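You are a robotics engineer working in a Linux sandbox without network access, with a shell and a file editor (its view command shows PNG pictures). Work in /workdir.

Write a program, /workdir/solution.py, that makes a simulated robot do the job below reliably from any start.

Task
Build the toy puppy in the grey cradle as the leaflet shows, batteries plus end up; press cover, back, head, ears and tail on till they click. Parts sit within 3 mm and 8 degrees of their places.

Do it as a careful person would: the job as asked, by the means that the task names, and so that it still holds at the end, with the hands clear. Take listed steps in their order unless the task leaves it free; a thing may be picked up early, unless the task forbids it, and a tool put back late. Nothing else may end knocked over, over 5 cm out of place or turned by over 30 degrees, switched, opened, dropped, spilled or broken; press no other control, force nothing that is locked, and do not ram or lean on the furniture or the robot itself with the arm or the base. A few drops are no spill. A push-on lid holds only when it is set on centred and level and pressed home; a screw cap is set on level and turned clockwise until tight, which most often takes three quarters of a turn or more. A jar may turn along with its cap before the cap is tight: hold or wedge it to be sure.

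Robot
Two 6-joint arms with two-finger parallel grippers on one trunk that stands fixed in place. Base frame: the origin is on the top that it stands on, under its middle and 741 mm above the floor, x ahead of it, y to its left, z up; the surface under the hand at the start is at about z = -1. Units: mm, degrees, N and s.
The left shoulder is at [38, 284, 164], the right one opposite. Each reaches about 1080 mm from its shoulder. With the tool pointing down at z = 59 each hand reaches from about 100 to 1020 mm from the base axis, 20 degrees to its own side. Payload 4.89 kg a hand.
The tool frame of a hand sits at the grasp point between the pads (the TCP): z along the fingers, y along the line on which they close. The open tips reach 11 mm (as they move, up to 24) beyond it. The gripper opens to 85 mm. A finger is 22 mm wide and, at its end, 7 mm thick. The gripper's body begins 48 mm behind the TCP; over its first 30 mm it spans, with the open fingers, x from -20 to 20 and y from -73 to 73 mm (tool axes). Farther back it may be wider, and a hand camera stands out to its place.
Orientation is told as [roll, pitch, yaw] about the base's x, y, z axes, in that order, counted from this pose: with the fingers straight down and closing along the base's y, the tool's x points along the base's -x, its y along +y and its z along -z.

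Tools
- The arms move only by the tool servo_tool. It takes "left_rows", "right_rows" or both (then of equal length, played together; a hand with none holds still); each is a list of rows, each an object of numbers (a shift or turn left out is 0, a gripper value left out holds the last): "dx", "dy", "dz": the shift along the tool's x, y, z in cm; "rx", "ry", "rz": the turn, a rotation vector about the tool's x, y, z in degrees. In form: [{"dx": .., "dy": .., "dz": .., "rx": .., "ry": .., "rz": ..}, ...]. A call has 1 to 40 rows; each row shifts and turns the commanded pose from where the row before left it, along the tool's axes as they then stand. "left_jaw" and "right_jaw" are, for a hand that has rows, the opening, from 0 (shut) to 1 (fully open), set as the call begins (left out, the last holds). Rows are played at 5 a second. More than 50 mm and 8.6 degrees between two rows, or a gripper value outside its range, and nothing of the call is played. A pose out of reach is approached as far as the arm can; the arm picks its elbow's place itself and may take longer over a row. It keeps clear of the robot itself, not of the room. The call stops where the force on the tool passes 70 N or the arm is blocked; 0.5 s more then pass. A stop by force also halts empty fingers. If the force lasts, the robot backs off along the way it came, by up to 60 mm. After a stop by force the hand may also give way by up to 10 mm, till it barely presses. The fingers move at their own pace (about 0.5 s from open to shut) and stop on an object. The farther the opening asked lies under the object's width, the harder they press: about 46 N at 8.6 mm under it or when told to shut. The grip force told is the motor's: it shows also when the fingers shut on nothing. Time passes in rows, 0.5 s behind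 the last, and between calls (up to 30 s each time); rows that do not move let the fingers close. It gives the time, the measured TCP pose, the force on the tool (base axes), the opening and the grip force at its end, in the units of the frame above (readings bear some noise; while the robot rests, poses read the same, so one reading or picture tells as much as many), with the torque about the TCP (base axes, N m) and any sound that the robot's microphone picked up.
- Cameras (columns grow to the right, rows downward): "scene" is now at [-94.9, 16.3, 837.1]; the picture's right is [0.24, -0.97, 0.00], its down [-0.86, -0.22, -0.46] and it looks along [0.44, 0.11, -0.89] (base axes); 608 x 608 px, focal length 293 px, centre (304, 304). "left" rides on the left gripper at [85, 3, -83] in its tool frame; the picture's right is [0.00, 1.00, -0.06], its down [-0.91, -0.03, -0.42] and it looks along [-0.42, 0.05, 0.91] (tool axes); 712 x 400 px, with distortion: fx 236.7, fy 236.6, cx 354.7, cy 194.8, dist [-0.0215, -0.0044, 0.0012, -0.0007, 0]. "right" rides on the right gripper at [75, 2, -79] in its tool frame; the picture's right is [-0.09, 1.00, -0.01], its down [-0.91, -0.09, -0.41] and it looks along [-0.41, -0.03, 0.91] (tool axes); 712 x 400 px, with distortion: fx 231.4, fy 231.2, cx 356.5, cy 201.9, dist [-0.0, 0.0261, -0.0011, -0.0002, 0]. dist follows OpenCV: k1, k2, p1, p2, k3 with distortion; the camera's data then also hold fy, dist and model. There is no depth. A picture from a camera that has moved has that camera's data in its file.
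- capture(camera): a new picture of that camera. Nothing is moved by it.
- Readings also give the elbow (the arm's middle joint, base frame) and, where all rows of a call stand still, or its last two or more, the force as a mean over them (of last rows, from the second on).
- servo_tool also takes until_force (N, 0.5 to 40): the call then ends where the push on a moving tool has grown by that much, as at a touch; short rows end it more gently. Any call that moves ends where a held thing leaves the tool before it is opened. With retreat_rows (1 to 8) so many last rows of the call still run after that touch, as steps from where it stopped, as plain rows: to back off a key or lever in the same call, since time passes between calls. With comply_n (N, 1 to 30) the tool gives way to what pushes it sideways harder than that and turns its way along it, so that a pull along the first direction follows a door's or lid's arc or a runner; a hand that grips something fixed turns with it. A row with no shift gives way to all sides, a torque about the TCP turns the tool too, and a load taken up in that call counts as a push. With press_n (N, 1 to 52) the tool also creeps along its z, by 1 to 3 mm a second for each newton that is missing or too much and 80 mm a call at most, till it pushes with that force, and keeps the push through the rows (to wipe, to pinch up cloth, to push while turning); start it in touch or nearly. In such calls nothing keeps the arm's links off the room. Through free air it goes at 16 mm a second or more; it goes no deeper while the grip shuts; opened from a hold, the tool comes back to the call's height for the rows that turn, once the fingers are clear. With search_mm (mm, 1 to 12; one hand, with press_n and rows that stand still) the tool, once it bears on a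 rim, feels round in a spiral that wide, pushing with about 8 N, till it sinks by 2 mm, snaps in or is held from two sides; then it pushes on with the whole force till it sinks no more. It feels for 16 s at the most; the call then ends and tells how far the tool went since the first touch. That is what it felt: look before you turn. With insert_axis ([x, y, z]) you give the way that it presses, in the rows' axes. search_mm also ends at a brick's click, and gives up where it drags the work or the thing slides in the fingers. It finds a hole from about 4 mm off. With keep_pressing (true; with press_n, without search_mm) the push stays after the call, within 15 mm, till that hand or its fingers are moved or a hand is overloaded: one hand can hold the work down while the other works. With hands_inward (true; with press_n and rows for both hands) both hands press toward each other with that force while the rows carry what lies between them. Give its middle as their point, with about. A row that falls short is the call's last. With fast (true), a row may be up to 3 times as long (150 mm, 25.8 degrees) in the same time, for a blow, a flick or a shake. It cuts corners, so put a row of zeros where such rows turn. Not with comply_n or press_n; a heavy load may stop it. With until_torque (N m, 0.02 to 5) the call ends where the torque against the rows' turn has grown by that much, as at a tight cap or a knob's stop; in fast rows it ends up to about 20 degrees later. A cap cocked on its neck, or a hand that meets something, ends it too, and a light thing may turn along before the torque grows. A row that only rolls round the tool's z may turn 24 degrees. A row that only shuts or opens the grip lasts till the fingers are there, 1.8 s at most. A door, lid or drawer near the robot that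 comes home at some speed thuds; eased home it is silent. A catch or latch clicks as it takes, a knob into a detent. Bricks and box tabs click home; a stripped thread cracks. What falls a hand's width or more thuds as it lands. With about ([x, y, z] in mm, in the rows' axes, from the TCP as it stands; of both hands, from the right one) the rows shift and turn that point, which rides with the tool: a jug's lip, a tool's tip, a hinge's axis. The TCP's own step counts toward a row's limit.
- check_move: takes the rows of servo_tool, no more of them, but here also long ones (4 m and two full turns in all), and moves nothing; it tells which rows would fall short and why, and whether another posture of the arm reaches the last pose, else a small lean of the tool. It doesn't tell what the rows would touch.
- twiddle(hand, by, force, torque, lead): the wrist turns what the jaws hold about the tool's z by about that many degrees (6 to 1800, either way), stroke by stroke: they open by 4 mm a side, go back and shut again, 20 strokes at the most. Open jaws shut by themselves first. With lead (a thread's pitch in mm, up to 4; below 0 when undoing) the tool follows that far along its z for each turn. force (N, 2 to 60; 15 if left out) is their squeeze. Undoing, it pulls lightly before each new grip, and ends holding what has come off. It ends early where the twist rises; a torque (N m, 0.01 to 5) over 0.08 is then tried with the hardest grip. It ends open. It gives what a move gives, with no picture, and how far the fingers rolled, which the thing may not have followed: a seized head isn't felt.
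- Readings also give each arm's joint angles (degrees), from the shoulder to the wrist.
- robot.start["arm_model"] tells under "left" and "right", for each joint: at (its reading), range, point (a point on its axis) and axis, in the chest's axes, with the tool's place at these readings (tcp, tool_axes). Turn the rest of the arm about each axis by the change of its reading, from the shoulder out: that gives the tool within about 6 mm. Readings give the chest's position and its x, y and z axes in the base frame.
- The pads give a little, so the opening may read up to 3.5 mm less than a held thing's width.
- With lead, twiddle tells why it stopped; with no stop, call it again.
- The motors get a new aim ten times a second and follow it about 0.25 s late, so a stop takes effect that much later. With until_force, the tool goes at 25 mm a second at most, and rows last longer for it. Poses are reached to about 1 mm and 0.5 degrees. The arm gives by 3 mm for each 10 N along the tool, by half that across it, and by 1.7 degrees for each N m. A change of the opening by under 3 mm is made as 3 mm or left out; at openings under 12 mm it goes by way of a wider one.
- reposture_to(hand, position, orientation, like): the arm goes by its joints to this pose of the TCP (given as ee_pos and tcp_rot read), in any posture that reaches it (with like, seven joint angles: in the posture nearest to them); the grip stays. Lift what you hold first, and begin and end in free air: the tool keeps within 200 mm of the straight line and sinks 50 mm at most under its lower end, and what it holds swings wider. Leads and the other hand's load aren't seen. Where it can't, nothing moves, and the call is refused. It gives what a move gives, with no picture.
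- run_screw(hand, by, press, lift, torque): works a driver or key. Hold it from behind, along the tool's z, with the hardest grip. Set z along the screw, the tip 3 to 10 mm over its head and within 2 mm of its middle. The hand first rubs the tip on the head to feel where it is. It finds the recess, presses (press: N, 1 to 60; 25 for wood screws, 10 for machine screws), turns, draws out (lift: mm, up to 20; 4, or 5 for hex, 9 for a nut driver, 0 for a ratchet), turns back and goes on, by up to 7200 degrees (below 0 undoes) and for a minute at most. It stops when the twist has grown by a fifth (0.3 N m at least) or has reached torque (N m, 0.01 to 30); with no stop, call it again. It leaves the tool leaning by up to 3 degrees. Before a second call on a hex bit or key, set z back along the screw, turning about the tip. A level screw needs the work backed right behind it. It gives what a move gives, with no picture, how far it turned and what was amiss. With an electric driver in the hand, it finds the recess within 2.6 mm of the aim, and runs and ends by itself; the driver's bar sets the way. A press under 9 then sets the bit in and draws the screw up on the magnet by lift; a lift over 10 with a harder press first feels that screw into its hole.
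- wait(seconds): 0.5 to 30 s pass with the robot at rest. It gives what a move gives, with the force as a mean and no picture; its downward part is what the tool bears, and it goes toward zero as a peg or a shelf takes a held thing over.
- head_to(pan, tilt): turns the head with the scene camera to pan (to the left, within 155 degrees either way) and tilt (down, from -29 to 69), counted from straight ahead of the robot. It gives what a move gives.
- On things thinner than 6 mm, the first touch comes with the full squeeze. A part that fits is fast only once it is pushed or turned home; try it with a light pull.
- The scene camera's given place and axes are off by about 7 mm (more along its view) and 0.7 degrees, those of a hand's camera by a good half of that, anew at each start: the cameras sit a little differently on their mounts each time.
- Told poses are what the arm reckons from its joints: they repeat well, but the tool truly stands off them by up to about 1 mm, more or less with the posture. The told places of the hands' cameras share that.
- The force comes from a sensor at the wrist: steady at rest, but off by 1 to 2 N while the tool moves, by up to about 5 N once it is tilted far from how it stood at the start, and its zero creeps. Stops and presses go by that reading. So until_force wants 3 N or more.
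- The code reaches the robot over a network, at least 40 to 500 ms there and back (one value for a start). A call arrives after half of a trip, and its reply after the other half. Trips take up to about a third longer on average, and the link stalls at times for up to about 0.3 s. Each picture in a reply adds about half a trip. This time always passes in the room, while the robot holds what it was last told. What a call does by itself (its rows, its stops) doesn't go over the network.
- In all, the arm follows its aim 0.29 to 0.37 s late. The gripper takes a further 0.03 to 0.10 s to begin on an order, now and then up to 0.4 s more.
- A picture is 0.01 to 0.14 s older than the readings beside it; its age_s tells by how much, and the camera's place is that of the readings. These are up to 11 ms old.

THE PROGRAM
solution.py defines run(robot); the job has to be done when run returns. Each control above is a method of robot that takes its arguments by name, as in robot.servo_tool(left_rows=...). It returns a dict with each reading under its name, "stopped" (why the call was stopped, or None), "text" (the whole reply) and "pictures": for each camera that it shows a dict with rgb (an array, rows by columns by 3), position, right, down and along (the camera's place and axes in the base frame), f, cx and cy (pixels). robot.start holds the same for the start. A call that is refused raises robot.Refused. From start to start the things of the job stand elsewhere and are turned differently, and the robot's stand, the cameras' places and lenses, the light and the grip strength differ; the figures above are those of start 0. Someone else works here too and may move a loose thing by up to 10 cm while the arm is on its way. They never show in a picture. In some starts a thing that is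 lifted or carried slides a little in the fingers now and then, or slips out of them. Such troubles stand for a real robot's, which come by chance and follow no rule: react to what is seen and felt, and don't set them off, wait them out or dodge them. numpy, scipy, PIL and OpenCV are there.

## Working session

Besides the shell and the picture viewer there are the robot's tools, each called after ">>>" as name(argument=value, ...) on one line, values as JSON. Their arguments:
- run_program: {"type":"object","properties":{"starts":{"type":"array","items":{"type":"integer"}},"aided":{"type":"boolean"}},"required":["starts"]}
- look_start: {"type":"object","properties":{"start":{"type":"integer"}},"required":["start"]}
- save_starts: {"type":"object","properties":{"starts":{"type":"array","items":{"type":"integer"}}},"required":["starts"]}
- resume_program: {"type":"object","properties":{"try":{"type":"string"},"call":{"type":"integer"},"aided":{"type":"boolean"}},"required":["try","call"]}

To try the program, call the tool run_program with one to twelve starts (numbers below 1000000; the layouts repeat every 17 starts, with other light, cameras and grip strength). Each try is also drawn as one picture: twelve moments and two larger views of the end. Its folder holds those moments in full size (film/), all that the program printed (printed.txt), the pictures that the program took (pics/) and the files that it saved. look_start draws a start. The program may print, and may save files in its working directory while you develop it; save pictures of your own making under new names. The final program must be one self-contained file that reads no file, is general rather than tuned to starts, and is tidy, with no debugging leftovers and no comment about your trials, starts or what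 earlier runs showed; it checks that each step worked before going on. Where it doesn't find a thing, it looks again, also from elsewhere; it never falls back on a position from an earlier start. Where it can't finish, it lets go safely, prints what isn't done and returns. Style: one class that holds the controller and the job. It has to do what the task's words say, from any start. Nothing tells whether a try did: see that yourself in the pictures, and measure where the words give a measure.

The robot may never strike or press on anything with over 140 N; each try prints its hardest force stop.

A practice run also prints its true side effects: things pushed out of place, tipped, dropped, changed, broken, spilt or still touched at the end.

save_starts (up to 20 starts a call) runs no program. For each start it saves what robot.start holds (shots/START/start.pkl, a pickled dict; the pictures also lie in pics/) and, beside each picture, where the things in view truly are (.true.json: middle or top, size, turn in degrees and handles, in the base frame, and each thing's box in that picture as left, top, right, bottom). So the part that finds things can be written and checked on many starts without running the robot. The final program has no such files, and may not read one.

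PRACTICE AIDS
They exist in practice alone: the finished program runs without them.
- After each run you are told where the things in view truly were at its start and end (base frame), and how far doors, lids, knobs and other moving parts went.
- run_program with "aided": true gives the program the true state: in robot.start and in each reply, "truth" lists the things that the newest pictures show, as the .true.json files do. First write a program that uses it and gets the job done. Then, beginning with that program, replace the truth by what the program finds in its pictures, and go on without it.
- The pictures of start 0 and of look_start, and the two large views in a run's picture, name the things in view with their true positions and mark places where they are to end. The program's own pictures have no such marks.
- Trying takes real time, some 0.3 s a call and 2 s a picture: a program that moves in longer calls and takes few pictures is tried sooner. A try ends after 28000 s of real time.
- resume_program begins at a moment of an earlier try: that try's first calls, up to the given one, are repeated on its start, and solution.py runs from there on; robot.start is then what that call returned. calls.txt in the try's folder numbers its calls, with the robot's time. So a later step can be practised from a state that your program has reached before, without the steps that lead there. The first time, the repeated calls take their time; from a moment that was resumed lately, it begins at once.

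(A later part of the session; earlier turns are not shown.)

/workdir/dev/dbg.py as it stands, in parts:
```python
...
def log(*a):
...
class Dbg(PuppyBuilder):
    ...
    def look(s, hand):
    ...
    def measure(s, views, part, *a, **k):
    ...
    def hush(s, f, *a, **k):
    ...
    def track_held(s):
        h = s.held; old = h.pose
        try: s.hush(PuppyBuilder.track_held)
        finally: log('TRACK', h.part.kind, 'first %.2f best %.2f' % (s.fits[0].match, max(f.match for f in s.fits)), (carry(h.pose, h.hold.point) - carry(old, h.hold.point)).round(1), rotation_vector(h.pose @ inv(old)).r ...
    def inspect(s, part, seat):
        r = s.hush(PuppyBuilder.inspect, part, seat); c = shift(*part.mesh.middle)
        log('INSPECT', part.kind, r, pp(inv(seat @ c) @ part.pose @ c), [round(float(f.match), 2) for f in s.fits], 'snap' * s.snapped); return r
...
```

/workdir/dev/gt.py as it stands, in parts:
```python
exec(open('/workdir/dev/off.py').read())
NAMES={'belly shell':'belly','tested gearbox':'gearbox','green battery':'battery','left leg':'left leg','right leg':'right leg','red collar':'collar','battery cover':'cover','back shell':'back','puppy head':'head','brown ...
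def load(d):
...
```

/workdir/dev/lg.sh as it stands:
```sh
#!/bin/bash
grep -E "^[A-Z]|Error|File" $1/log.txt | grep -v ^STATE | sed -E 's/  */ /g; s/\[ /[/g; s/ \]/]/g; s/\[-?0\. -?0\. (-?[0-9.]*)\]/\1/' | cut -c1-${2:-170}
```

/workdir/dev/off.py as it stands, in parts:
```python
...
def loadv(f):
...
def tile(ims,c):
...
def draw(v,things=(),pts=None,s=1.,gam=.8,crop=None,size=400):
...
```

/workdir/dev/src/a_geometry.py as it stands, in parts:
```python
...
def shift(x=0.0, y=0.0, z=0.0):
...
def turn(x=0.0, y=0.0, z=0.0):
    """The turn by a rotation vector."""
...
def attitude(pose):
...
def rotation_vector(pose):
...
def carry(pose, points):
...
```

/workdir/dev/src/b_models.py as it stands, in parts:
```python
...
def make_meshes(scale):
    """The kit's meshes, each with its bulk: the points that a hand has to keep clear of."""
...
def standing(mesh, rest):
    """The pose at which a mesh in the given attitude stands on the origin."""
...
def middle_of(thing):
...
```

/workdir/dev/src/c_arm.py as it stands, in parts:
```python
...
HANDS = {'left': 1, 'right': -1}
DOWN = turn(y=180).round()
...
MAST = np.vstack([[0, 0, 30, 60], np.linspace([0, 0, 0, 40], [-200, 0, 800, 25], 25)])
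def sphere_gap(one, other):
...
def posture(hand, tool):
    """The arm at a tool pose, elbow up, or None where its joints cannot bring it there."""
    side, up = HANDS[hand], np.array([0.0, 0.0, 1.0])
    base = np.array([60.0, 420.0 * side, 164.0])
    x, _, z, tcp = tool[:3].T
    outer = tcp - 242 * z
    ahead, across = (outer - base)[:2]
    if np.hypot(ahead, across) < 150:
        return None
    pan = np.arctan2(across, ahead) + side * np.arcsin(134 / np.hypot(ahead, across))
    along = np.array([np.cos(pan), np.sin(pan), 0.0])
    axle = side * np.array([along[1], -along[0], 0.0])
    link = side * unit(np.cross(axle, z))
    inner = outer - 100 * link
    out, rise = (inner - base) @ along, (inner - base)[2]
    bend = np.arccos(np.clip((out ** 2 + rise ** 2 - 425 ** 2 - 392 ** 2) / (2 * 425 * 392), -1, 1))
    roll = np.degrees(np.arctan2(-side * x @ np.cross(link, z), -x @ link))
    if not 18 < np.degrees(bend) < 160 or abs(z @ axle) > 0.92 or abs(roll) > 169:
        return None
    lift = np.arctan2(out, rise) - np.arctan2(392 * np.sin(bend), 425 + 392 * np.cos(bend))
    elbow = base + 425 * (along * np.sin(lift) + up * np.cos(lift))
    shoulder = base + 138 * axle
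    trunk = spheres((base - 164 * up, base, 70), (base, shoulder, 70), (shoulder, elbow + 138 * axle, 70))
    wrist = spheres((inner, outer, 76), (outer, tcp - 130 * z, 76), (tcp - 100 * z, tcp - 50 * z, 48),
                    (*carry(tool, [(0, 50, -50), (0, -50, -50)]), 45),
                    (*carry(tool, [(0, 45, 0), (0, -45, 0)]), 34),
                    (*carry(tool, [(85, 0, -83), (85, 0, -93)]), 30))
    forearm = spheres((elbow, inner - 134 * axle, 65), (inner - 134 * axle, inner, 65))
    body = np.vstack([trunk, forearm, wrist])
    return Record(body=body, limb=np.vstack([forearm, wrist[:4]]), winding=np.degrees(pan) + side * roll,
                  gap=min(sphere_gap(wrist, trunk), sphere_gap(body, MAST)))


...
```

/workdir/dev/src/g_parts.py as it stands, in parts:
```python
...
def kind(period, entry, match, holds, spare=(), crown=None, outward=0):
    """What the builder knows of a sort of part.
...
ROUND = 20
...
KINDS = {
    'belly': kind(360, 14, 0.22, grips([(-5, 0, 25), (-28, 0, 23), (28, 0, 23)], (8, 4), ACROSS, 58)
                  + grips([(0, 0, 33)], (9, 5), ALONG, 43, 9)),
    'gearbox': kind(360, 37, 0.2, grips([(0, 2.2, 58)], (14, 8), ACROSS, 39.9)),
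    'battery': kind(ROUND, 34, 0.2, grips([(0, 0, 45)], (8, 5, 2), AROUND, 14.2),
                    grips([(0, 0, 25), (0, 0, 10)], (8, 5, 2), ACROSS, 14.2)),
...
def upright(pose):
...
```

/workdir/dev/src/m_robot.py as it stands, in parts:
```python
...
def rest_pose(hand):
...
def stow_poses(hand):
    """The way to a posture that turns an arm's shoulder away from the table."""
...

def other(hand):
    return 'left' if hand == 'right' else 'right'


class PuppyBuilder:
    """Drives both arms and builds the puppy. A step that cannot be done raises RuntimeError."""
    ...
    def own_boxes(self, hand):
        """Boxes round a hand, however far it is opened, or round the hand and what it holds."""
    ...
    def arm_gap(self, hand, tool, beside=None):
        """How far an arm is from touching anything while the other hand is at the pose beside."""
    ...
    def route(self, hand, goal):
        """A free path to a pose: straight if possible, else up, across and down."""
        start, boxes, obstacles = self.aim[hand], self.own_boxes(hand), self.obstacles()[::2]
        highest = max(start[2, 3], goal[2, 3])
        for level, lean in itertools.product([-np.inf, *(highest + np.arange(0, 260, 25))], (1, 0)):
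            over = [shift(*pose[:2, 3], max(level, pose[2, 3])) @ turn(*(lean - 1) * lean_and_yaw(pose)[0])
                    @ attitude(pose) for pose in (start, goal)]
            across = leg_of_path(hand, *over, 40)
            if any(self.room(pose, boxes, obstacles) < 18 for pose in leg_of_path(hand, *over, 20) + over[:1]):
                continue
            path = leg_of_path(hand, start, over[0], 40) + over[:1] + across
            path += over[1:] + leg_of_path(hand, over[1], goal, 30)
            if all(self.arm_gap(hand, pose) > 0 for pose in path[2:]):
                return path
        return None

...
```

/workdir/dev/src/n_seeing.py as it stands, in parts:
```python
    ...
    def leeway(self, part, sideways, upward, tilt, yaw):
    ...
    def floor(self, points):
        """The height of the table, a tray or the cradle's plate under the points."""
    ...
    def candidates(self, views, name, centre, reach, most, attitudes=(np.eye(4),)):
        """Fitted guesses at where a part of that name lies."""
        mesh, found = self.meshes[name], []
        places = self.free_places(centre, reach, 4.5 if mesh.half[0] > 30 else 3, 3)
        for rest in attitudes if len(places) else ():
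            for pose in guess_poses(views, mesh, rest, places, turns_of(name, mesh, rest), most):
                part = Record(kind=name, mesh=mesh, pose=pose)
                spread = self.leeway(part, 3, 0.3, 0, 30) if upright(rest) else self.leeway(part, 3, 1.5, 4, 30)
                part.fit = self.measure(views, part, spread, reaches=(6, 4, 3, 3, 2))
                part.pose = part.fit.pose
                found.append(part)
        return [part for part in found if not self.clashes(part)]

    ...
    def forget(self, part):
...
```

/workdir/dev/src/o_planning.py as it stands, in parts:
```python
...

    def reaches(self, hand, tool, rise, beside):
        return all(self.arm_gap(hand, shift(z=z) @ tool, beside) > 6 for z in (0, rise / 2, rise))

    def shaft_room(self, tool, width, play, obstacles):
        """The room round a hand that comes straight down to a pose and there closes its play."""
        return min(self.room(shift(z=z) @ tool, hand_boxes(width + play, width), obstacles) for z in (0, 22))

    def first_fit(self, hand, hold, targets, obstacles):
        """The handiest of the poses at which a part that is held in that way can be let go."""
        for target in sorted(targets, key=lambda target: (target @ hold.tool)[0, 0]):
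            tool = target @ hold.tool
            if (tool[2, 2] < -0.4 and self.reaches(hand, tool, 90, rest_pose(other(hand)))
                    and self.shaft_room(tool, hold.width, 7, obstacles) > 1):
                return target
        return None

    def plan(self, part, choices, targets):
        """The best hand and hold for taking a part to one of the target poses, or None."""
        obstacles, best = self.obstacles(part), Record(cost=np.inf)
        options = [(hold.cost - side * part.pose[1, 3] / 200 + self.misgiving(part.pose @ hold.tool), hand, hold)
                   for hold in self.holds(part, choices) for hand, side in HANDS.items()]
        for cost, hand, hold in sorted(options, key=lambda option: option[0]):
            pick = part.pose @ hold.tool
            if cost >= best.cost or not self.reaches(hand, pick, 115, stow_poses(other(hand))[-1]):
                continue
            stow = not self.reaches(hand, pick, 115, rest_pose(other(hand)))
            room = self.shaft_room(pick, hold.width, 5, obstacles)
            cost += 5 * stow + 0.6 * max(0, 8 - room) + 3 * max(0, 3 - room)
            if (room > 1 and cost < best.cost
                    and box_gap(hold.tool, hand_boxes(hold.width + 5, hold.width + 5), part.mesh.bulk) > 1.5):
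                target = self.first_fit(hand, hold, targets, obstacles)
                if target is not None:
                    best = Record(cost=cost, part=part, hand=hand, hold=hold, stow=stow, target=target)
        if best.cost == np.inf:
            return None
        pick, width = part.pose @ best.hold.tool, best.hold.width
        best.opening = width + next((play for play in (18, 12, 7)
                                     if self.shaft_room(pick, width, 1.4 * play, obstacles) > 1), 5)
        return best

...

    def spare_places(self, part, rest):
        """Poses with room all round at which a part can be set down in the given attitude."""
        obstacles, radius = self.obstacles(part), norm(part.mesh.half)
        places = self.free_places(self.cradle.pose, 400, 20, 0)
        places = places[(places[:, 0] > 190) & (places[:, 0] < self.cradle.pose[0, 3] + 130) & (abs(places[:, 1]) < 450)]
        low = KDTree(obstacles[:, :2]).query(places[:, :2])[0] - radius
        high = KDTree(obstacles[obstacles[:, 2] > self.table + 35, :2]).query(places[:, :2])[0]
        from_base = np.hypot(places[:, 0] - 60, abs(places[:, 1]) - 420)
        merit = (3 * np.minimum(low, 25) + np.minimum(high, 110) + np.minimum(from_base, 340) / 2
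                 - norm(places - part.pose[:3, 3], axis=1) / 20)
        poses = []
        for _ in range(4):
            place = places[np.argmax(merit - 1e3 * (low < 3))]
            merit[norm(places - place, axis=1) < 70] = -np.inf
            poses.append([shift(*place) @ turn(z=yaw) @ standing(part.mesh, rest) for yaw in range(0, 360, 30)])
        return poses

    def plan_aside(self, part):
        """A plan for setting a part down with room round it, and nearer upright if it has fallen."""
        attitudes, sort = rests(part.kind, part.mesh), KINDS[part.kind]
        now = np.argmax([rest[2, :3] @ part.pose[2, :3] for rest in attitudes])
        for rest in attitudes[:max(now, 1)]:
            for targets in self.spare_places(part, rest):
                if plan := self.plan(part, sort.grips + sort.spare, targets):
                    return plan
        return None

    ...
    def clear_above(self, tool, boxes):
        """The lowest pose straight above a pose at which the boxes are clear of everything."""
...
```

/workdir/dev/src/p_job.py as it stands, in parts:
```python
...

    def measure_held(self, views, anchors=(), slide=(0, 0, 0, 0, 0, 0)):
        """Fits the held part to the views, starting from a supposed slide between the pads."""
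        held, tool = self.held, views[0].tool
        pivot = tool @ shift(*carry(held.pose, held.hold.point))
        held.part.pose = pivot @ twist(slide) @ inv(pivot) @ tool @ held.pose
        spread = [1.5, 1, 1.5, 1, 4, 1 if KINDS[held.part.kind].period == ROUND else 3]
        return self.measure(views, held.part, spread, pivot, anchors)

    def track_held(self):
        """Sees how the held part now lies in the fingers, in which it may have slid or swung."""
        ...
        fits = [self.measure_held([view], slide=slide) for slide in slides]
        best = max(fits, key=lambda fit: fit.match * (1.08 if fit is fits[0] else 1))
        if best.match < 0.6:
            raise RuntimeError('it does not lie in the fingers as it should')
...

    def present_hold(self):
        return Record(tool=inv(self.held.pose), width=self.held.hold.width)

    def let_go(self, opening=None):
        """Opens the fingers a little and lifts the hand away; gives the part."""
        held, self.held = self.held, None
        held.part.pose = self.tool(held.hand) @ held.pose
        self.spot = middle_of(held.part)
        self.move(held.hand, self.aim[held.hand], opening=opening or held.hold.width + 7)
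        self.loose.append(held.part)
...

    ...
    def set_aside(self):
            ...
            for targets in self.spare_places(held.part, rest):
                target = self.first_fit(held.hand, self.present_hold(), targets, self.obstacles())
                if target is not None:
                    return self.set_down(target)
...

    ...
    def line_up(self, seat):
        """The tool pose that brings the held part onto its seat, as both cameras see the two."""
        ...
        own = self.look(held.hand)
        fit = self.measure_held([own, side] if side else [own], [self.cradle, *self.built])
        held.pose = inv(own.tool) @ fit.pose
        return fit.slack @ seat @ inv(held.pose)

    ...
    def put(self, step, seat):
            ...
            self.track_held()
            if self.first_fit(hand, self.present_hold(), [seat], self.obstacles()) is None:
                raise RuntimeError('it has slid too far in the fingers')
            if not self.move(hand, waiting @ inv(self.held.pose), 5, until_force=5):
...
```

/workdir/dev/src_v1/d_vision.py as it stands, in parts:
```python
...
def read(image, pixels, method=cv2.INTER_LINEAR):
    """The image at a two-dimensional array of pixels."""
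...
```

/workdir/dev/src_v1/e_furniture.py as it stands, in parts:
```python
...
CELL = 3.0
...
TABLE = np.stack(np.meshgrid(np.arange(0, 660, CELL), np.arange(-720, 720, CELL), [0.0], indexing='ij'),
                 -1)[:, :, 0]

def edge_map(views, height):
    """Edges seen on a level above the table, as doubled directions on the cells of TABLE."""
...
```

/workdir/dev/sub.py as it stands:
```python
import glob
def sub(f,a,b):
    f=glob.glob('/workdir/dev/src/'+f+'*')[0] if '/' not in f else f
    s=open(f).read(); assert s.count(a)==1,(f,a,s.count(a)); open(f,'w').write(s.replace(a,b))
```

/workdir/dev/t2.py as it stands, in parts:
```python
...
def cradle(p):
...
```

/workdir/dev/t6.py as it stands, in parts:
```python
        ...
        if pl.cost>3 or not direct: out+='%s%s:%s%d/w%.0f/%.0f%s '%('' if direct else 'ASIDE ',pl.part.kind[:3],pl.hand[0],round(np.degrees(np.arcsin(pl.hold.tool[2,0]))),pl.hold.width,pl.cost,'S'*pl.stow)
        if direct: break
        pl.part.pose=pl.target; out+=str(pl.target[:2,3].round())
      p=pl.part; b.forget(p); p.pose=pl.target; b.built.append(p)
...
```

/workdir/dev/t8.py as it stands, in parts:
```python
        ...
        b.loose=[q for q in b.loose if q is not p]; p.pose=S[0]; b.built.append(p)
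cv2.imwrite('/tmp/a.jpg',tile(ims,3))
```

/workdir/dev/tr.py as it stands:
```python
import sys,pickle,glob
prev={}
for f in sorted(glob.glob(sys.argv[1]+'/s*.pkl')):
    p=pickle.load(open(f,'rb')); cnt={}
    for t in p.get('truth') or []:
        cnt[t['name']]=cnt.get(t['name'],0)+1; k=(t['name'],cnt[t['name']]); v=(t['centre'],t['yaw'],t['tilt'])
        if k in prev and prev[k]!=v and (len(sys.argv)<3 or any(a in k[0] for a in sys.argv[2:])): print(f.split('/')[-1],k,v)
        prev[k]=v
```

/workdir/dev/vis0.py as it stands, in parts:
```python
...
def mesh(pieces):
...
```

```bash
cd /workdir; bash dev/lg.sh runs/015_start16 | head -40; bash dev/lg.sh runs/015_start2 150
```

```text
PLAN #42 t102 cpu44 belly [226.8 415.6 2.7] 101.3 left cost 9.6 [-0. -7.4 50.6] lean [12. -0.] yaw 90.0 w 45.8 open 63.8
TRACK belly first 1.80 best 1.82 [0. 0.1 0.2] [0.1 0. 0.]
TRACK belly first 0.31 best 0.35 0. [0. -0. 0.]
TROUBLE #55 RuntimeError('it does not lie in the fingers as it should')
TRACK belly first 0.40 best 0.40 0. [0. -0. 0.]
SURVEY [420. -11. 42.] ['belly']
SURVEYED [] [('bat', 1.81), ('bat', 1.67)]
PLAN #72 t204 cpu125 belly [406.2 -16.3 35.5] [137. -106. -7.4] right cost 16.0 [-29.6 0. 8.5] lean [0. -155.2] yaw 0.0 w 61.8 open 68.8
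TRACK belly first 1.73 best 1.74 [-0.2 -0.1 0.4] [-0. -0.4 -0.1]
TRACK belly first 1.44 best 1.47 [-0.1 -0. 0.2] [-0. 0.1 -0.]
SURVEY [420. -11. 89.] ['belly']
SURVEYED [] [('bat', 1.28), ('bat', 1.58)]
PLAN #96 t282 cpu162 belly [430.8 -11.9 89.5] [127.1 0.4 -127.2] right cost 3.1 [-13.6 0. 33.1] lean [-0. -51.9] yaw 180.0 w 61.8 open 79.8
TRACK belly first 1.28 best 1.28 [-0.3 -0.2 0.1] [-0. -0.2 -0.1]
TRACK belly first 1.93 best 1.93 [-0.2 0. 0.1] [-0. 0.1 -0.1]
SURVEY [420. -11. 27.] ['belly']
SURVEYED [] [('bat', 1.7), ('bat', 1.59)]
PLAN #120 t362 cpu236 belly [420.4 -10.9 36.3] [-88.7 -152.8 2.2] right cost 9.3 [-8.1 0. 10.8] lean [0. -144.2] yaw 0.0 w 61.8 open 79.8
TRACK belly first 2.38 best 2.38 [0.4 -0. 1.8] [0.5 -0.4 -0.6]
TROUBLE #130 RuntimeError('it slipped out of the fingers')
SURVEY [420. -11. 120.] ['belly']
SURVEYED [] [('bat', 1.8), ('bat', 1.63)]
PLAN #138 t429 cpu300 belly [435.6 -15.2 32.] [-82. -159.8 1.5] right cost 10.2 [-29.6 0. 8.5] lean [0. -154.9] yaw 0.0 w 61.8 open 79.8
TRACK belly first 2.39 best 2.39 [-0.5 -0.3 1.1] [-0.1 -0.1 0.1]
TRACK belly first 1.63 best 1.75 [-0.1 -0. 0.1] [-0. -0.1 0.]
SURVEY [420. -11. 90.] ['belly']
SURVEYED [] [('bat', 1.32), ('bat', 1.61)]
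PLAN #162 t509 cpu346 belly [429.8 -11.6 89.4] [126.4 1.5 -126.4] right cost 3.1 [-13.6 0. 33.1] lean [-0. -52.] yaw 180.0 w 61.8 open 79.8
TRACK belly first 1.27 best 1.30 [-0.2 -0.2 -0.] [0.1 -0.3 0.3]
TRACK belly first 1.90 best 1.90 [-0.2 0. 0.1] [-0. 0.2 -0.1]
SURVEY [420. -12. 28.] ['belly']
SURVEYED [] [('bat', 1.71), ('bat', 1.65)]
PLAN #186 t588 cpu419 belly [419.6 -11.9 36.3] [-89.2 -152.3 4.3] right cost 10.7 [-32.8 0. 8.7] lean [-0. -143.6] yaw 180.0 w 61.8 open 79.8
TROUBLE #191 RuntimeError('it is no longer where it was')
SURVEY [418. -12. 14.] ['belly']
SURVEYED [] [('bat', 1.68), ('bat', 1.63)]
PLAN #200 t647 cpu492 belly [419.6 -12.2 36.3] [-89.1 -152.3 4.1] right cost 10.7 [-32.8 0. 8.7] lean [0. -143.7] yaw 0.0 w 61.8 open 79.8
TRACK belly first 2.27 best 2.27 [-0.5 -0. 1.6] [0.2 -0. -0.5]
TRACK belly first 1.75 best 1.75 [0.1 -0. 0.4] 0.
SURVEY [420. -10. 91.] ['belly']
PLAN #42 t120 cpu39 belly [216.2 340. -4.8] -90.1 left cost 6.2 [-3.3 0. 38.] lean [0. 38.] yaw 0.0 w 57.2 open 75.2
TRACK belly first 1.77 best 1.78 [-0.3 0. -0.6] [0.2 -0.4 0.1]
TRACK belly first 1.83 best 1.84 [-0.1 0. 0.] [-0.1 0.4 0.]
INSERT touch:0.1 8(6):-0.1 1(1):-0.2 [0.5 0.4]
INSPECT belly True [0.3 -0.4 -0.1] [-0.1 -0.2 -0.1] [1.81, 1.82, 1.82] 
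PLAN #67 t216 cpu42 gearbox [307.7 244.7 -5.1] -87. left cost 0.5 [4. 2.2 65.7] lean [0. 0.] yaw 0.0 w 39.3 open 51.3
TRACK gearbox first 1.82 best 1.82 [0.4 -0.3 -0.6] [0.3 0.4 0.1]
TRACK gearbox first 1.81 best 1.81 [-0.3 0.1 0.2] [-0.3 -0.4 -0.2]
INSERT touch:0.3 8(7):0.2 1(1):0.3 [-0.5 0.7]
INSPECT gearbox True [1.2 0.2 0.1] [-0.2 0.1 -0.] [1.77, 1.81, 1.02] 
PLAN #92 t286 cpu45 battery [446.9 -211.7 -5.6] 0. right cost -1.1 [0. 0. 60.5] lean [0. 0.] yaw 40.0 w 14.0 open 32.0
TRACK battery first 1.73 best 1.73 [0.1 0. 0.2] [-0. -1. 0.]
TRACK battery first 1.72 best 1.73 [0.1 -0.1 -0.2] [0.2 1.2 0.]
INSERT touch:0.0 8(8):-0.1 1(2):0.0 [0.2 0.4]
INSPECT battery True [-0.6 0.3 1.3] [0.2 -0.2 0.] [1.88, 1.9, 0.78] 
PLAN #117 t345 cpu49 battery [444.3 -173.2 -5.6] 0. right cost -0.2 [-4. 0. 60.5] lean [0. 0.] yaw 0.0 w 14.0 open 32.0
TRACK battery first 1.51 best 1.54 [0.1 0.1 0.2] [-0.3 -1.4 -0.]
TRACK battery first 1.58 best 1.71 [-2.3 -0. 1.9] [0.4 1.2 -0.]
INSERT touch:31.7 8(8):31.6 14(13):31.5 22(21):31.3 1(3):31.5 [-0. -0.]
TRACK battery first 1.81 best 1.81 [0. 0.1 -0.3] [-0.2 0.6 0.]
INSERT touch:-1.5 8(7):-1.5 1(2):-1.5 [-0.2 0.3]
INSPECT battery True [0.2 -0.6 0.7] [0. 1.2 0.] [1.7, 1.47, 0.85] 
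PLAN #155 t432 cpu53 cover [440.2 -278.8 -5.7] 113.3 right cost -0.4 [0. 0. 31.7] lean [0. 0.] yaw 90.0 w 22.7 open 40.7
TRACK cover first 1.62 best 1.65 [0.8 -0.1 -0.6] [0. 0.1 -0.5]
TRACK cover first 1.67 best 1.67 [0.2 0.1 0.1] [-0.2 0.3 1.]
TROUBLE #168 RuntimeError('it has slid too far in the fingers')
TRACK cover first 1.41 best 1.41 [-0.2 -0.1 0.2] [-0.2 -0.1 0.2]
SURVEY [190. -70. 0.] ['cover']
SURVEYED [] [('lef', 1.9), ('bat', 1.77), ('bat', 1.61)]
PLAN #183 t506 cpu58 cover [190.4 -69. -9.8] 91.2 right cost 0.7 [0. 0. 30.3] lean [0. 0.] yaw 0.0 w 39.4 open 57.4
TRACK cover first 1.20 best 1.20 [-0.2 -0. -0.1] [0.1 0.5 -0.3]
TRACK cover first 1.74 best 1.74 [0.4 -0.1 -0.5] [-0.1 -0.7 0.6]
INSERT touch:2.0 8(7):1.9 10(10):1.9 17(16):1.7 24(23):1.6 31(30):0.4* 1(5):0.5 [0.7 0.6]
INSPECT cover True [-0.3 0.8 0.7] [0.4 -0.2 0.1] [1.76, 1.78, 1.74] snap
PLAN #211 t573 cpu63 left leg [231.8 -208.8 -5.9] -38.7 right cost 0.9 [0. 7. 78.4] lean [0. 0.] yaw 90.0 w 29.6 open 47.6
TRACK left leg first 1.99 best 2.02 [0.4 0. 0.1] [0.2 0.3 -0.8]
TRACK left leg first 2.05 best 2.06 [-0.8 -0. 0.8] [0.1 0. 0.2]
TROUBLE #223 RuntimeError('it has slid too far in the fingers')
TRACK left leg first 2.08 best 2.08 [0.3 0. -0.3] [-0.1 0. -0.1]
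SURVEY [191. -70. 28.] ['left leg']
SURVEYED [] []
PLAN #238 t650 cpu71 left leg [191.2 -66.3 -9.7] -90.8 right cost 1.6 [-0. 7. 78.4] lean [0. 0.] yaw -90.0 w 29.6 open 47.6
TRACK left leg first 2.12 best 2.16 [-0.2 -0. 0.3] [-0.4 0.4 0.1]
TRACK left leg first 2.03 best 2.07 [-0.2 -0.1 0.2] [-0. 0.2 0.8]
INSERT touch:0.2 8(7):0.2 1(2):0.2 [0.6 -0.2]
INSPECT left leg True [0.2 -0.2 0.4] [-0.4 -0.1 0.5] [1.87, 1.8, 1.68] 
PLAN #262 t714 cpu77 left leg [274.4 -280.4 -5.7] 177.8 right cost -1.4 [0. -3.1 76.] lean [0. 0.] yaw 180.0 w 17.9 open 35.9
TRACK left leg first 2.06 best 2.09 [0.3 0. -0.7] [-0.1 0. -0.3]
TRACK left leg first 2.10 best 2.14 [-0.1 -0.2 0.7] [-0.1 -0.5 1.4]
SURVEY [193. -89. 28.] ['left leg']
SURVEYED [] [('rig', 1.95)]
PLAN #287 t777 cpu84 left leg [196.5 -89.3 -9.8] -179.4 right cost 1.5 [0. 7. 78.4] lean [0. 0.] yaw 90.0 w 29.6 open 47.6
TRACK left leg first 1.94 best 2.02 [0.4 -0.2 -0.3] [0. 0.1 -0.5]
TRACK left leg first 2.00 best 2.01 [-0.6 0. 0.8] [0. 0.2 -0.7]
INSERT touch:0.2 8(8):0.2 1(2):0.2 [0.3 0.4]
INSPECT left leg True [0.3 -0.5 -0.3] [-0.1 0. -0.4] [2.02, 2.0, 1.22] 
PLAN #311 t845 cpu88 right leg [318.7 -282.8 -5.6] 11.6 right cost 0.5 [0. -7. 78.4] lean [0. 0.] yaw -90.0 w 29.6 open 47.6
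TRACK right leg first 2.01 best 2.08 [0.5 -0.1 -1.] [-0.3 0.1 0.4]
TRACK right leg first 2.07 best 2.07 [-0.5 0.2 0.8] [-0.1 -0.1 -0.1]
INSERT touch:0.2 8(7):0.1 1(1):0.2 [0.5 -0.3]
INSPECT right leg True [-0.3 -0.1 0.8] [0.1 0.5 -0.9] [1.91, 1.85, 1.6] 
PLAN #336 t913 cpu92 right leg [315.6 -197.6 -5.7] 1.9 right cost 1.0 [0. -7. 78.4] lean [0. 0.] yaw -90.0 w 29.6 open 47.6
TRACK right leg first 2.08 best 2.13 [0.7 -0. -1.] [-0.3 0.1 0.9]
TRACK right leg first 1.99 best 2.02 [-0.4 0.1 0.7] [-0.2 -0.1 -0.1]
INSERT touch:0.9 8(7):0.8 1(2):0.7 [-0.6 0.2]
INSPECT right leg True [0.3 0.6 0.7] [0.3 0.4 -0.2] [1.64, 1.75, 1.07] 
PLAN #361 t975 cpu95 back [383.7 331.2 -5.2] -100.9 left cost -1.7 [0. 0. 43.] lean [0. 0.] yaw 0.0 w 57.2 open 75.2
TRACK back first 2.15 best 2.18 [-0. 0.1 -0.] [-0.2 0.1 0.]
TRACK back first 1.66 best 1.70 [-0.1 0. 0.] [0.2 -0.2 -0.1]
INSERT touch:0.8 8(6):0.6 10(9):0.7 17(15):0.7 24(22):0.6 31(30):0.5 38(36):-0.7* 1(5):-0.6 [-0.2 -0.2]
INSPECT back True [0.1 0. 0.3] [-0.1 -0. -0.] [2.03, 2.03, 2.02] snap
PLAN #391 t1053 cpu101 tail [377.7 -363.3 -5.6] 158.7 right cost 0.2 [0. 0. 30.] lean [0. 0.] yaw 180.0 w 18.1 open 36.1
TRACK tail first 1.38 best 1.45 [0.6 -0.1 -0.6] [0.1 -0.7 -1.]
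TRACK tail first 1.72 best 1.72 [0.1 0. -0.1] [-0.1 0.1 0.4]
INSERT touch:2.5 8(7):2.3 10(10):2.2 17(16):1.9 24(23):1.9 31(30):1.7 38(35):-1.6* 1(5):-1.4 [0.3 0.3]
INSPECT tail True [-0.1 -0.4 0.4] [0.2 0.6 -0.4] [1.89, 1.87, 1.82] snap
PLAN #421 t1130 cpu108 collar [429.9 -348.2 -5.6] 0. right cost 1.2 [0. 0. 27.6] lean [0. 0.] yaw 20.0 w 33.5 open 51.5
TRACK collar first 3.01 best 3.14 [-0.8 -0. 0.7] [0.1 -1.5 -0.]
TRACK collar first 2.79 best 2.84 [-0.9 0. 0.9] [0. -0.3 -0.]
INSERT touch:-1.2 8(7):-1.4 1(2):-1.4 [1. 0.1]
INSPECT collar True [0.1 -0. -0.4] [0.6 -0.7 0.] [2.38, 2.35, 0.79] 
PLAN #446 t1195 cpu112 head [297.8 417.7 -5.1] -64.7 left cost -1.1 [2.1 0. 32.8] lean [0. 12.] yaw 0.0 w 53.2 open 71.2
TRACK head first 2.09 best 2.09 [0.1 0.1 -0.5] [-0.2 0.1 0.5]
TRACK head first 1.58 best 1.60 0.1 [0.1 -0.1 -0.]
INSERT touch:8.0 8(7):7.5 10(9):7.3 17(15):5.7 24(22):4.6 31(27):0.0* 1(4):0.2 [0.5 -0.4]
INSPECT head True [-0.1 -0.2 -0.2] [0. -0.3 0.5] [1.76, 1.75, 1.71] snap
PLAN #475 t1271 cpu118 ear [286.5 -347.1 -5.7] 89.1 right cost 2.7 [0. -4.4 29.6] lean [12. 0.] yaw -90.0 w 12.8 open 30.8
TRACK ear first 1.60 best 1.60 0.3 [-0.1 -0.3 -0.3]
TRACK ear first 1.93 best 1.94 [-0.1 0.1 0.3] [-0.1 -0. -0.1]
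INSERT touch:1.1 8(7):1.0 10(10):0.9 17(16):1.0 24(23):0.8 31(30):-0.1* 1(5):0.1 [0.6 0.7]
INSPECT ear True [0.4 -0.3 -0.8] [-0.3 0.6 -0.7] [1.62, 1.56, 1.45] snap
PLAN #504 t1346 cpu123 ear [250.6 -349.8 -5.7] -160.5 left cost 8.8 [0. 0. 30.1] lean [0. 0.] yaw 90.0 stow w 12.8 open 30.8
TROUBLE #507 RuntimeError('the left hand did not get to its place')
SURVEY [251. -350. 9.] []
SURVEYED [] [('ear', 1.64)]
PLAN #516 t1399 cpu126 ear [250.6 -349.8 -5.7] -160.5 right cost 9.2 [0. -13.3 31.1] lean [50. 0.] yaw -90.0 w 12.1 open 30.1
TRACK ear first 1.54 best 1.72 [1.9 0.1 -2.4] [-0.1 -0.6 -0.4]
TRACK ear first 2.18 best 2.18 [0.1 -0. 0.5] [0.1 1.9 0.1]
INSERT touch:1.1 8(8):0.7 10(9):0.9 17(16):0.5 24(22):-0.5* 1(5):-0.3 [0.4 0.8]
INSPECT ear True [0.3 -0.5 -0.3] [0.5 -0. 0.4] [1.59, 1.55, 1.09] snap
```

```bash
cd /workdir; sed -n '/PLAN #42/,/TROUBLE/p' runs/015_start16/log.txt | sed -E 's/  */ /g' | cut -c1-170; python3 dev/tr.py runs/015_start16 belly | head -8; sed -n '/PLAN #504/,/TROUBLE/p' runs/015_start2/log.txt | sed -E 's/  */ /g' | cut -c1-300;  sed -n '/PLAN #117/,/INSERT/p' runs/015_start2/log.txt | tail -16 | sed -E 's/  */ /g' | cut -c1-150; sed -n '/PLAN #361/,/INSPECT/p' runs/015_start2/log.txt | tail -9 | sed -E 's/  */ /g' | cut -c1-150
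cat > dev/sv.py <<'E'
exec(open('/workdir/dev/off.py').read())
# sv.py run size radius name...   (radius 0: whole; name 12 or 12:kind ; trailing + draws models)
d=glob.glob('runs/'+sys.argv[1].replace('_','_start'))[0]; size=int(sys.argv[2]); R=float(sys.argv[3]); ims=[]; ms=None
for a in sys.argv[4:]:
    n,_,k=a.rstrip('+').partition(':'); v=loadv(d+'/s%03d.pkl'%int(n)); r=v.raw; ms=ms or make_meshes(r['scale'])
    T=[Record(kind=q,pose=p,mesh=ms[q]) for q,p in r['things']]
    if r['held']: T.append(Record(kind=r['held'][1],mesh=ms[r['held'][1]],pose=r['tools'][r['held'][0]]@r['held'][2]))
    c=middle_of([t for t in T if t.kind.startswith(k)][-1]) if not k.startswith('@') else np.array(eval(k[1:]),float)
    ims.append(draw(v,T if a[-1]=='+' else (),crop=(c,R),size=size) if R else draw(v,T if a[-1]=='+' else (),s=size/712))
cv2.imwrite('/tmp/a.jpg',tile(ims,min(len(ims),max(1,1300//size))))
E
python3 dev/sv.py 015_16 430 0 19 20 21
```

```text
PLAN #42 t102 cpu44 belly [226.8 415.6 2.7] [ 0. 0. 101.3] left cost 9.6 [-0. -7.4 50.6] lean [12. -0.] yaw 90.0 w 45.8 open 63.8
 #43 t137 r 20 [ 400. -560. 360.] lean [0. 0.] yaw 0.0 err [ 0. -0.4 0. ] F [-0.58 -0.36 -0.18] w 76.0 
 #44 t144 l 29 [234. 417. 93.3] lean [-2.3 11.8] yaw -168.7 err [-0.8 -0.4 -0.1] F [-0.31 0. -0.77] w 76.3 
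 look s018 left #45
 fit belly s018 x [0.6 0.1 0. 0. 0. 0. ] e 0.40 c 0.57 m 1.37 
 cand belly [([227.0, 416.0, 25.0], 1.0, 1.37), ([211.0, 458.0, 25.0], 1.0, 0.33), ([190.0, 414.0, 25.0], 1.0, 0.3)]
 #46 t146 l 1 [234.6 417.1 89.2] lean [-2.3 11.8] yaw -168.7 err [-0.4 0. -0.5] F [-0.8 0.1 -0.9] w 64.4 
 #47 t148 l 8 [234.6 417.1 53.3] lean [-2.3 11.8] yaw -168.7 err [ 0.4 -0.1 0.8] F [-0.7 -0.3 -0.6] w 64.4 {'until_force': 5} 
 look s019 left #48
 fit belly s019 x [-0.3 -0.1 0. 0. 0. -0.2] e 0.36 c 0.49 m 1.14 
 #49 t150 l 4 [235. 417. 54.1] lean [-2.4 11.5] yaw -168.9 err [ 0. -0.1 0.2] F [-0.59 -0.16 -0.25] w 48.1 
 #50 t151 l 3 [235. 416.9 66.3] lean [-2.4 11.4] yaw -168.6 err [ 0. 0. -0.6] F [ 0.2 -0.5 -2.2] w 48.1 {'until_force': 20} 
 #51 t153 l 6 [235. 416.9 125.7] lean [-2.4 11.4] yaw -168.6 err [ 0.1 -0.3 -0.3] F [-0.5 -0.1 -2.2] w 48.1 
 look s020 left #52
TRACK belly first 1.80 best 1.82 [0. 0.1 0.2] [0.1 0. 0. ]
 #54 t166 l 53 [300.3 122.9 148.4] lean [-1. 11.7] yaw -176.5 err [ 1.5 0.2 -0.4] F [-0.4 -0.1 -1.3] w 48.1 
 look s021 left #55
TRACK belly first 0.31 best 0.35 [0. 0. 0.] [ 0. -0. 0.]
TROUBLE #55 RuntimeError('it does not lie in the fingers as it should')
s020.pkl ('belly shell', 1) ([226.0, 415.0, 95.0], -79.0, 0)
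s021.pkl ('belly shell', 1) ([304.0, 127.0, 115.0], -72.0, 31)
s022.pkl ('belly shell', 1) ([407.0, -14.0, 63.0], 104.0, 31)
s023.pkl ('belly shell', 1) ([405.0, -16.0, 24.0], 105.0, 9)
s029.pkl ('belly shell', 1) ([406.0, -16.0, 121.0], 105.0, 8)
s030.pkl ('belly shell', 1) ([408.0, -11.0, 135.0], -14.0, 90)
s031.pkl ('belly shell', 1) ([409.0, -12.0, 89.0], -57.0, 90)
s037.pkl ('belly shell', 1) ([410.0, -13.0, 131.0], -15.0, 90)
PLAN #504 t1346 cpu123 ear [ 250.6 -349.8 -5.7] [ -0. -0. -160.5] left cost 8.8 [ 0. 0. 30.1] lean [0. 0.] yaw 90.0 stow w 12.8 open 30.8
 #505 t1356 r 22 [ 400. -560. 360.] lean [0. 0.] yaw 0.0 err [-2.1 -0.5 1.4] F [-0.15 0.02 0.04] w 76.2 
 #506 t1361 l 21 [400. 560. 360.] lean [0. 0.] yaw 0.0 err [ 1.1 -0.2 0. ] F [-0.24 -0.04 0.22] w 75.5 
 #507 t1368 r 30 [ -80. -270. 620.] lean [0. 0.] yaw 90.0 err [ 0.6 1.4 -0.3] F [0.4 0.5 0. ] w 76.2 
TROUBLE #507 RuntimeError('the left hand did not get to its place')
TRACK battery first 1.51 best 1.54 [0.1 0.1 0.2] [-0.3 -1.4 -0. ]
 #128 t377 r 24 [339.3 -38.9 173.3] lean [-0.1 -1.3] yaw 155.3 err [0.9 0.6 0.1] F [ 0.29 0.51 -0.43] w 13.9 
 look s045 right #129
TRACK battery first 1.58 best 1.71 [-2.3 -0. 1.9] [ 0.4 1.2 -0. ]
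 #130 t381 r 5 [341.8 -39.9 150.1] lean [ 0.1 -0. ] yaw 155.3 err [-0.7 -0.2 -0.2] F [0.3 0.3 0.3] w 13.9 {'until_force': 5} 
 #131 t386 l 19 [336.6 99.9 243. ] lean [-45. 0.] yaw -90.0 err [-2.2 -0. 0.3] F [-0.75 -1.02 0.06] w 76.2 
 look s046 left #132
 look s047 right #133
 fit battery s047,s046 x [-0.2 0.2 0.5 -0.3 2.3 0. ] e 0.38 c 0.63 m 1.51 slack [-0.3 -0.1 0. ]
 #134 t390 r 4 [342.4 -40.3 142.4] lean [1.3 2. ] yaw 155.3 err [0.4 0.3 0.3] F [ 0. 0.7 -0.3] w 13.9 {'until_force': 5} 
 #135 t392 r 21 [342.4 -40.3 100.9] lean [1.3 2. ] yaw 155.3 err [ 0.4 0.2 35.7] F [0.2 1.1 0.6] w 13.9 {'until_force': 6} NOT stopped in row 5 (right
 #136 t394 r 8 [342.7 -40. 136.6] lean [1.3 2. ] yaw 155.3 err [ 0.5 0.1 -0.1] F [-0.64 -0.11 7.62] w 13.9 {'press_n': 8} 
 #137 t397 r 8 [343.2 -39.9 136.5] lean [1.1 1.8] yaw 155.4 err [ 0. 0.3 -0.1] F [-0.56 -0.4 13.18] w 13.9 {'press_n': 14} 
 #138 t400 r 8 [343.2 -39.6 136.4] lean [1.1 1.6] yaw 155.4 err [ 0.5 0.2 -0.2] F [-1.79 0.19 21.04] w 13.9 {'press_n': 22} 
 #139 t403 r 8 [343.7 -39.4 136.2] lean [1.3 1.7] yaw 155.4 err [-1.3 -0.9 0.2] F [0.11 0.64 3.06] w 13.9 {'press_n': 1} 
INSERT touch:31.7 8(8):31.6 14(13):31.5 22(21):31.3 1(3):31.5 [-0. -0.]
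 #385 t1045 l 8 [322.2 23.1 112.6] lean [0.2 0.2] yaw 95.6 err [-0.4 0.2 -1.2] F [-4.25 4.16 35.94] w 57.1 {'press_n': 38} {'heard': 'snap'}
 #386 t1047 l 8 [321.8 23.3 111.4] lean [0.2 0. ] yaw 95.7 err [-0.5 0.4 0.1] F [-0.24 0.05 4.83] w 57.1 {'press_n': 1} 
INSERT touch:0.8 8(6):0.6 10(9):0.7 17(15):0.7 24(22):0.6 31(30):0.5 38(36):-0.7* 1(5):-0.6 [-0.2 -0.2]
 #387 t1049 l 1 [321.3 23.7 111.5] lean [0.2 0. ] yaw 95.7 err [0. 0. 0.] F [-0.23 -0.05 0.24] w 63.9 
 #388 t1052 l 7 [321.3 23.7 176.5] lean [0.2 0. ] yaw 95.7 err [ 0. -0.1 -0.2] F [-0.3 -0.8 -1.1] w 63.9 
 #389 t1053 l 1 [321.3 23.6 176.3] lean [0.2 0. ] yaw 95.7 err [ 0.1 -0.1 -0.1] F [-0.32 -0.56 -0.85] w 76.2 
 look s125 left #390
 look s126 right #391
INSPECT back True [0.1 0. 0.3] [-0.1 -0. -0. ] [2.03, 2.03, 2.02] snap
```

View /tmp/a.jpg

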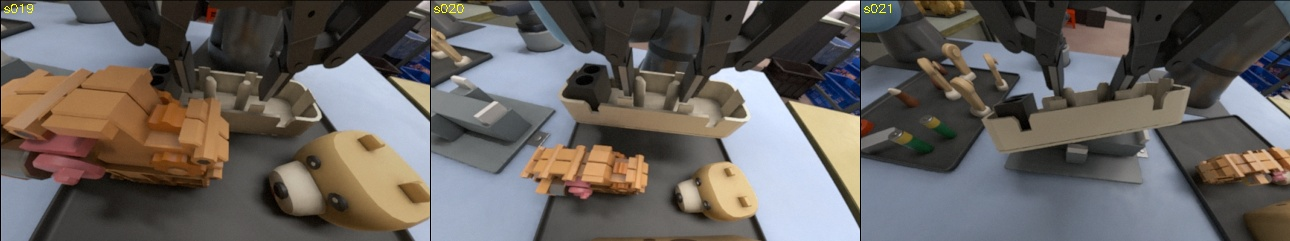

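```bash
cd /workdir; python3 -c "
import pickle;s=pickle.load(open('shots/0/start.pkl','rb'));m=s['arm_model']['left'];print([(j['at'],j['range']) for j in (m['joints'] if 'joints' in m else m.values()) if isinstance(j,dict)])"; cat > /tmp/e.py <<'E'
exec(open('/workdir/dev/sub.py').read())
def between(f,a,b,new):
    f=glob.glob('/workdir/dev/src/'+f+'*')[0]; s=open(f).read(); i=s.index(a); j=s.index(b,i); open(f,'w').write(s[:i]+new+s[j:])
open('/workdir/dev/sub.py','a').write('''
def between(f,a,b,new):
    f=glob.glob('/workdir/dev/src/'+f+'*')[0] if '/' not in f else f
    s=open(f).read(); i=s.index(a); j=s.index(b,i); open(f,'w').write(s[:i]+new+s[j:])
''')
sub('c_',"""    if not 18 < np.degrees(bend) < 160 or abs(z @ axle) > 0.92 or abs(roll) > 169:
        return None
""","""    spare = min(np.degrees(bend) - 15, 163 - np.degrees(bend), 171 - abs(roll), 150 * (0.94 - abs(z @ axle)))
""")
sub('c_',"gap=min(sphere_gap(wrist, trunk), sphere_gap(body, MAST)))","gap=min(sphere_gap(wrist, trunk), sphere_gap(body, MAST), 2 * spare))")
sub('c_','"""The arm at a tool pose, elbow up, or None where its joints cannot bring it there."""','"""The arm at a tool pose, elbow up, or None; its gap is negative where it cannot take that posture."""')
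sub('m_',"""        highest = max(start[2, 3], goal[2, 3])
        for level, lean in itertools.product([-np.inf, *(highest + np.arange(0, 260, 25))], (1, 0)):
""","""        low, high = sorted((start[2, 3], goal[2, 3]))
        for level, lean in itertools.product(np.arange(low, high + 260, 20), (1, 0)):
""")
between('o_',"    def reaches(","    def shaft_room",'''    def reaches(self, hand, tool, rise, beside, margin=6):
        return all(self.arm_gap(hand, shift(z=z) @ tool, beside) > margin for z in (0, rise / 2, rise))

''')
between('o_',"    def first_fit(","    def plan(self",'''    def first_fit(self, hand, hold, targets, obstacles):
        """The handiest of the poses at which a part held in that way can be let go, and the room there."""
        for target in sorted(targets, key=lambda target: (target @ hold.tool)[0, 0]):
            tool = target @ hold.tool
            if (tool[2, 2] < -0.4 and self.reaches(hand, tool, 90, rest_pose(other(hand)))
                    and (room := self.shaft_room(tool, hold.width, 7, obstacles)) > 1):
                return target, room
        return None, 0

''')
sub('o_',"""                target = self.first_fit(hand, hold, targets, obstacles)
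                if target is not None:
""","""                target, room = self.first_fit(hand, hold, targets, obstacles)
                cost += 1.5 * max(0, 3.5 - room)
                if room and cost < best.cost:
""")
between('o_',"    def spare_places(","    def plan_aside",'''    def spare_places(self, part, rest):
        """Groups of poses with room all round at which a part can be set down in the given attitude."""
        obstacles = self.obstacles(part)
        around, above = clearance_map(obstacles), clearance_map(obstacles[obstacles[:, 2] > self.table + 35])
        places = TABLE[::5, ::5].reshape(-1, 3).copy()
        from_base = np.hypot(places[:, 0] - 60, abs(places[:, 1]) - 420)
        kept = (places[:, 0] > 160) & (places[:, 0] < self.cradle.pose[0, 3] + 150) & (abs(places[:, 1]) < 450)
        places, from_base = places[kept & (from_base > 260)], from_base[kept & (from_base > 260)]
        places[:, 2] = self.floor(places)
        poses = [turn(z=yaw) @ standing(part.mesh, rest) for yaw in range(0, 360, 30)]
        gaps = np.array([read(around, (places[:, None] + carry(pose, part.mesh.bulk[::7]))[..., 1::-1] / CELL).min(1)
                         for pose in poses])
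        merit = (3 * np.minimum(gaps, 25).max(0) + np.minimum(gaps, 25).mean(0) + np.minimum(from_base, 340) / 2
                 + np.minimum(read(above, places[None, :, 1::-1] / CELL)[0], 110)
                 - norm(places - part.pose[:3, 3], axis=1) / 20 - 1000 * (gaps.max(0) < 6))
        for _ in range(4):
            i = merit.argmax()
            merit[norm(places - places[i], axis=1) < 70] = -np.inf
            yield [shift(*places[i]) @ pose for pose, gap in zip(poses, gaps[:, i])
                   if gap >= np.clip(0.7 * gaps[:, i].max(), 6, 18)]

''')
sub('e_',"def edge_map(",'''def clearance_map(points):
    """How far each cell of TABLE is from the nearest point, seen from above."""
    taken = np.histogram2d(*(points[:, :2] - TABLE[0, 0, :2]).T / CELL, [np.arange(n + 1) - 0.5 for n in TABLE.shape[:2]])[0]
    return CELL * cv2.distanceTransform(np.uint8(taken == 0), cv2.DIST_L2, 5)


def read_map(values, points):
    return read(values, (points - TABLE[0, 0])[..., 1::-1] / CELL)


def edge_map(''')
sub('o_',"""[read(around, (places[:, None] + carry(pose, part.mesh.bulk[::7]))[..., 1::-1] / CELL).min(1)
                         for""","""[read_map(around, places[:, None] + carry(pose, part.mesh.bulk[::7])).min(1) for""")
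sub('o_',"read(above, places[None, :, 1::-1] / CELL)[0]","read_map(above, places[None])[0]")
sub('p_',"""                target = self.first_fit(held.hand, self.present_hold(), targets, self.obstacles())
                if target is not None:""","""                target, room = self.first_fit(held.hand, hold, targets, self.obstacles())
                if room:""")
sub('p_',"""        held = self.held
        for rest in rests""","""        held = self.held
        hold = Record(tool=inv(held.pose), width=held.hold.width)
        for rest in rests""")
between('p_',"    def present_hold","    def let_go","")
sub('p_',"""            if self.first_fit(hand, self.present_hold(), [seat], self.obstacles()) is None:
""","""            tool = seat @ inv(self.held.pose)
            if (self.shaft_room(tool, self.held.hold.width, 3, self.obstacles()) < 0.3
                    or not self.reaches(hand, tool, 60, rest_pose(other(hand)), -2)):
""")
between('p_',"    def measure_held(","    def let_go",'''    def measure_held(self, views, slides, anchors=()):
        """Fits the held part to the views, starting from each slide (x, z, swing) between the pads."""
        held, tool, fits = self.held, views[0].tool, []
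        pivot = tool @ shift(*carry(held.pose, held.hold.point))
        spread = [1.5, 1, 1.5, 1, 4, 1 if KINDS[held.part.kind].period == ROUND else 3]
        for x, z, swung in slides:
            held.part.pose = pivot @ shift(x, 0, z) @ turn(y=swung) @ inv(pivot) @ tool @ held.pose
            fits.append(self.measure(views, held.part, spread, pivot, anchors))
        return fits

    def track_held(self):
        """Sees whether the held part has slid or swung in the fingers."""
        held, view = self.held, self.look(self.held.hand)
        fits = self.measure_held([view], [(x, z, swung) for swung in sorted(range(-56, 57, 8), key=abs)
                                          for x, z in ((0, 0), (3, 4), (-3, -3), (6, 8))])
        best = favourite(fits, 1.25)
        if best.match < 0.6:
            raise RuntimeError('it does not lie in the fingers as it should')
        if best is not fits[0] or norm(best.x[:3]) > 2 or norm(best.x[3:]) > 3:
            held.pose = inv(view.tool) @ best.pose
        held.part.pose = view.tool @ held.pose

''')
sub('p_',"""        fit = self.measure_held([own, side] if side else [own], [self.cradle, *self.built])
""","""        slides = [(-depth, depth, 0) for depth in ((0, 2.5, -2.5, 5, -5) if side else (0,))]
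        fit = favourite(self.measure_held([own, side] if side else [own], slides, [self.cradle, *self.built]), 1.05)
""")
sub('p_',"        best = max(fits, key=lambda fit: fit.match * (1.08 if fit is fits[0] else 1))\n","        best = favourite(fits, 1.08)\n")
sub('m_',"def other(hand):",'''def favourite(fits, lead):
    """The first of the fits, unless another one matches better by the given factor."""
    return max(fits, key=lambda fit: fit.match * (lead if fit is fits[0] else 1))


def other(hand):''')
sub('n_',"""                spread = self.leeway(part, 3, 0.3, 0, 30) if upright(rest) else self.leeway(part, 3, 1.5, 4, 30)
                part.fit = self.measure(views, part, spread, reaches=(6, 4, 3, 3, 2))
""","""                fits = [self.measure(views, part, self.leeway(part, 3, 0.3, 0, 30), reaches=(6, 4, 3, 3, 2))]
                if len(attitudes) > 1:
                    fits.append(self.measure(views, part, self.leeway(part, 3, 3, 8, 30), reaches=(8, 6, 4, 3, 3, 2)))
                part.fit = favourite(fits, 1.12)
""")
D='/workdir/dev/dbg.py'
sub(D,"    def inspect(s","""    def line_up(s, seat):
        h = s.held; old = h.pose; r = s.hush(PuppyBuilder.line_up, seat); log('   ' + s.fits[0].text)
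        log('LINE', [round(float(f.match), 2) for f in s.fits], (carry(h.pose, h.hold.point) - carry(old, h.hold.point)).round(1), rotation_vector(h.pose @ inv(old)).round(1)); return r
    def inspect(s""")
sub(D,"finally: log('TRACK', h.part.kind","finally: log('TRACK' if h.pose is not old or s.fits[0].match < 1 else '   track', h.part.kind")
sub('/workdir/dev/t6.py',"        if direct: break\n","""        h=pl.hand; b.aim={h:rest_pose(h),other(h):stow_poses(other(h))[-1] if pl.stow else rest_pose(other(h))}; T=pl.part.pose@pl.hold.tool
        b.readings={h+'_grip_width':pl.hold.width}
        if b.route(h,b.clear_above(T,b.own_boxes(h))) is None: out+='NOROUTE1-'+pl.part.kind+' '
        b.forget(pl.part); b.held=Record(hand=h,part=pl.part,pose=inv(pl.hold.tool)); b.aim[h]=b.clear_above(T,b.own_boxes(h))
        if pl.stow:
            G=b.clear_above(shift(340, 170 * HANDS[h], 60) @ DOWN, b.own_boxes(h))
            if b.route(h,G) is None: out+='NOROUTE2-'+pl.part.kind+' '
            b.aim={h:G,other(h):rest_pose(other(h))}
        R=b.route(h,b.clear_above(shift(z=30)@pl.target@pl.hold.tool,b.own_boxes(h)))
        if R is None: out+='NOROUTE3-'+pl.part.kind+' '
        b.held=None; b.loose.append(pl.part)
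        if direct: break
""")
E
python3 /tmp/e.py;  ls -d runs/01[12]_start* | OMP_NUM_THREADS=1 xargs -P2 -n7 python3 dev/t6.py
```

```text
[]
start16 bel:l-12/w46/10 cov:r0/w43/4 ear:r25/w14/5  39
start4 bel:r-38/w57/8 lef:r0/w30/10S rig:r0/w30/10S  43
start5 bel:l-12/w45/8  39
start0 bel:r0/w56/8S lef:r0/w29/3 lef:r0/w29/4 rig:r0/w29/4  53
start6 bel:l-12/w59/14S cov:l0/w41/4  42
start1 ear:r12/w14/5  47
start7 lef:r-25/w32/15S ear:l12/w13/4 ear:r0/w14/9S  37
start10 bel:l25/w62/7 ear:r-25/w13/7 ASIDE ear:r25/w22/10 [ 405. -435.] 44
start8 bel:l0/w59/7S cov:l0/w24/4 col:l0/w35/8 ear:l12/w13/4  57
start11 lef:r0/w28/4 lef:r0/w28/4 rig:r0/w28/3 rig:r12/w28/4 ear:r-25/w12/5  53
start2 bel:l38/w57/7 ASIDE lef:r0/w18/-1 [ 198. -105.]lef:r0/w30/3 ear:r12/w13/4 ear:l0/w13/9S  46
start9 cov:r0/w37/3 lef:r0/w28/4 lef:r0/w28/5 rig:r0/w28/3 rig:r0/w28/4 ear:l0/w11/17S  73
start3 cov:r0/w39/5 lef:r0/w30/3 ear:r38/w12/7  52
```

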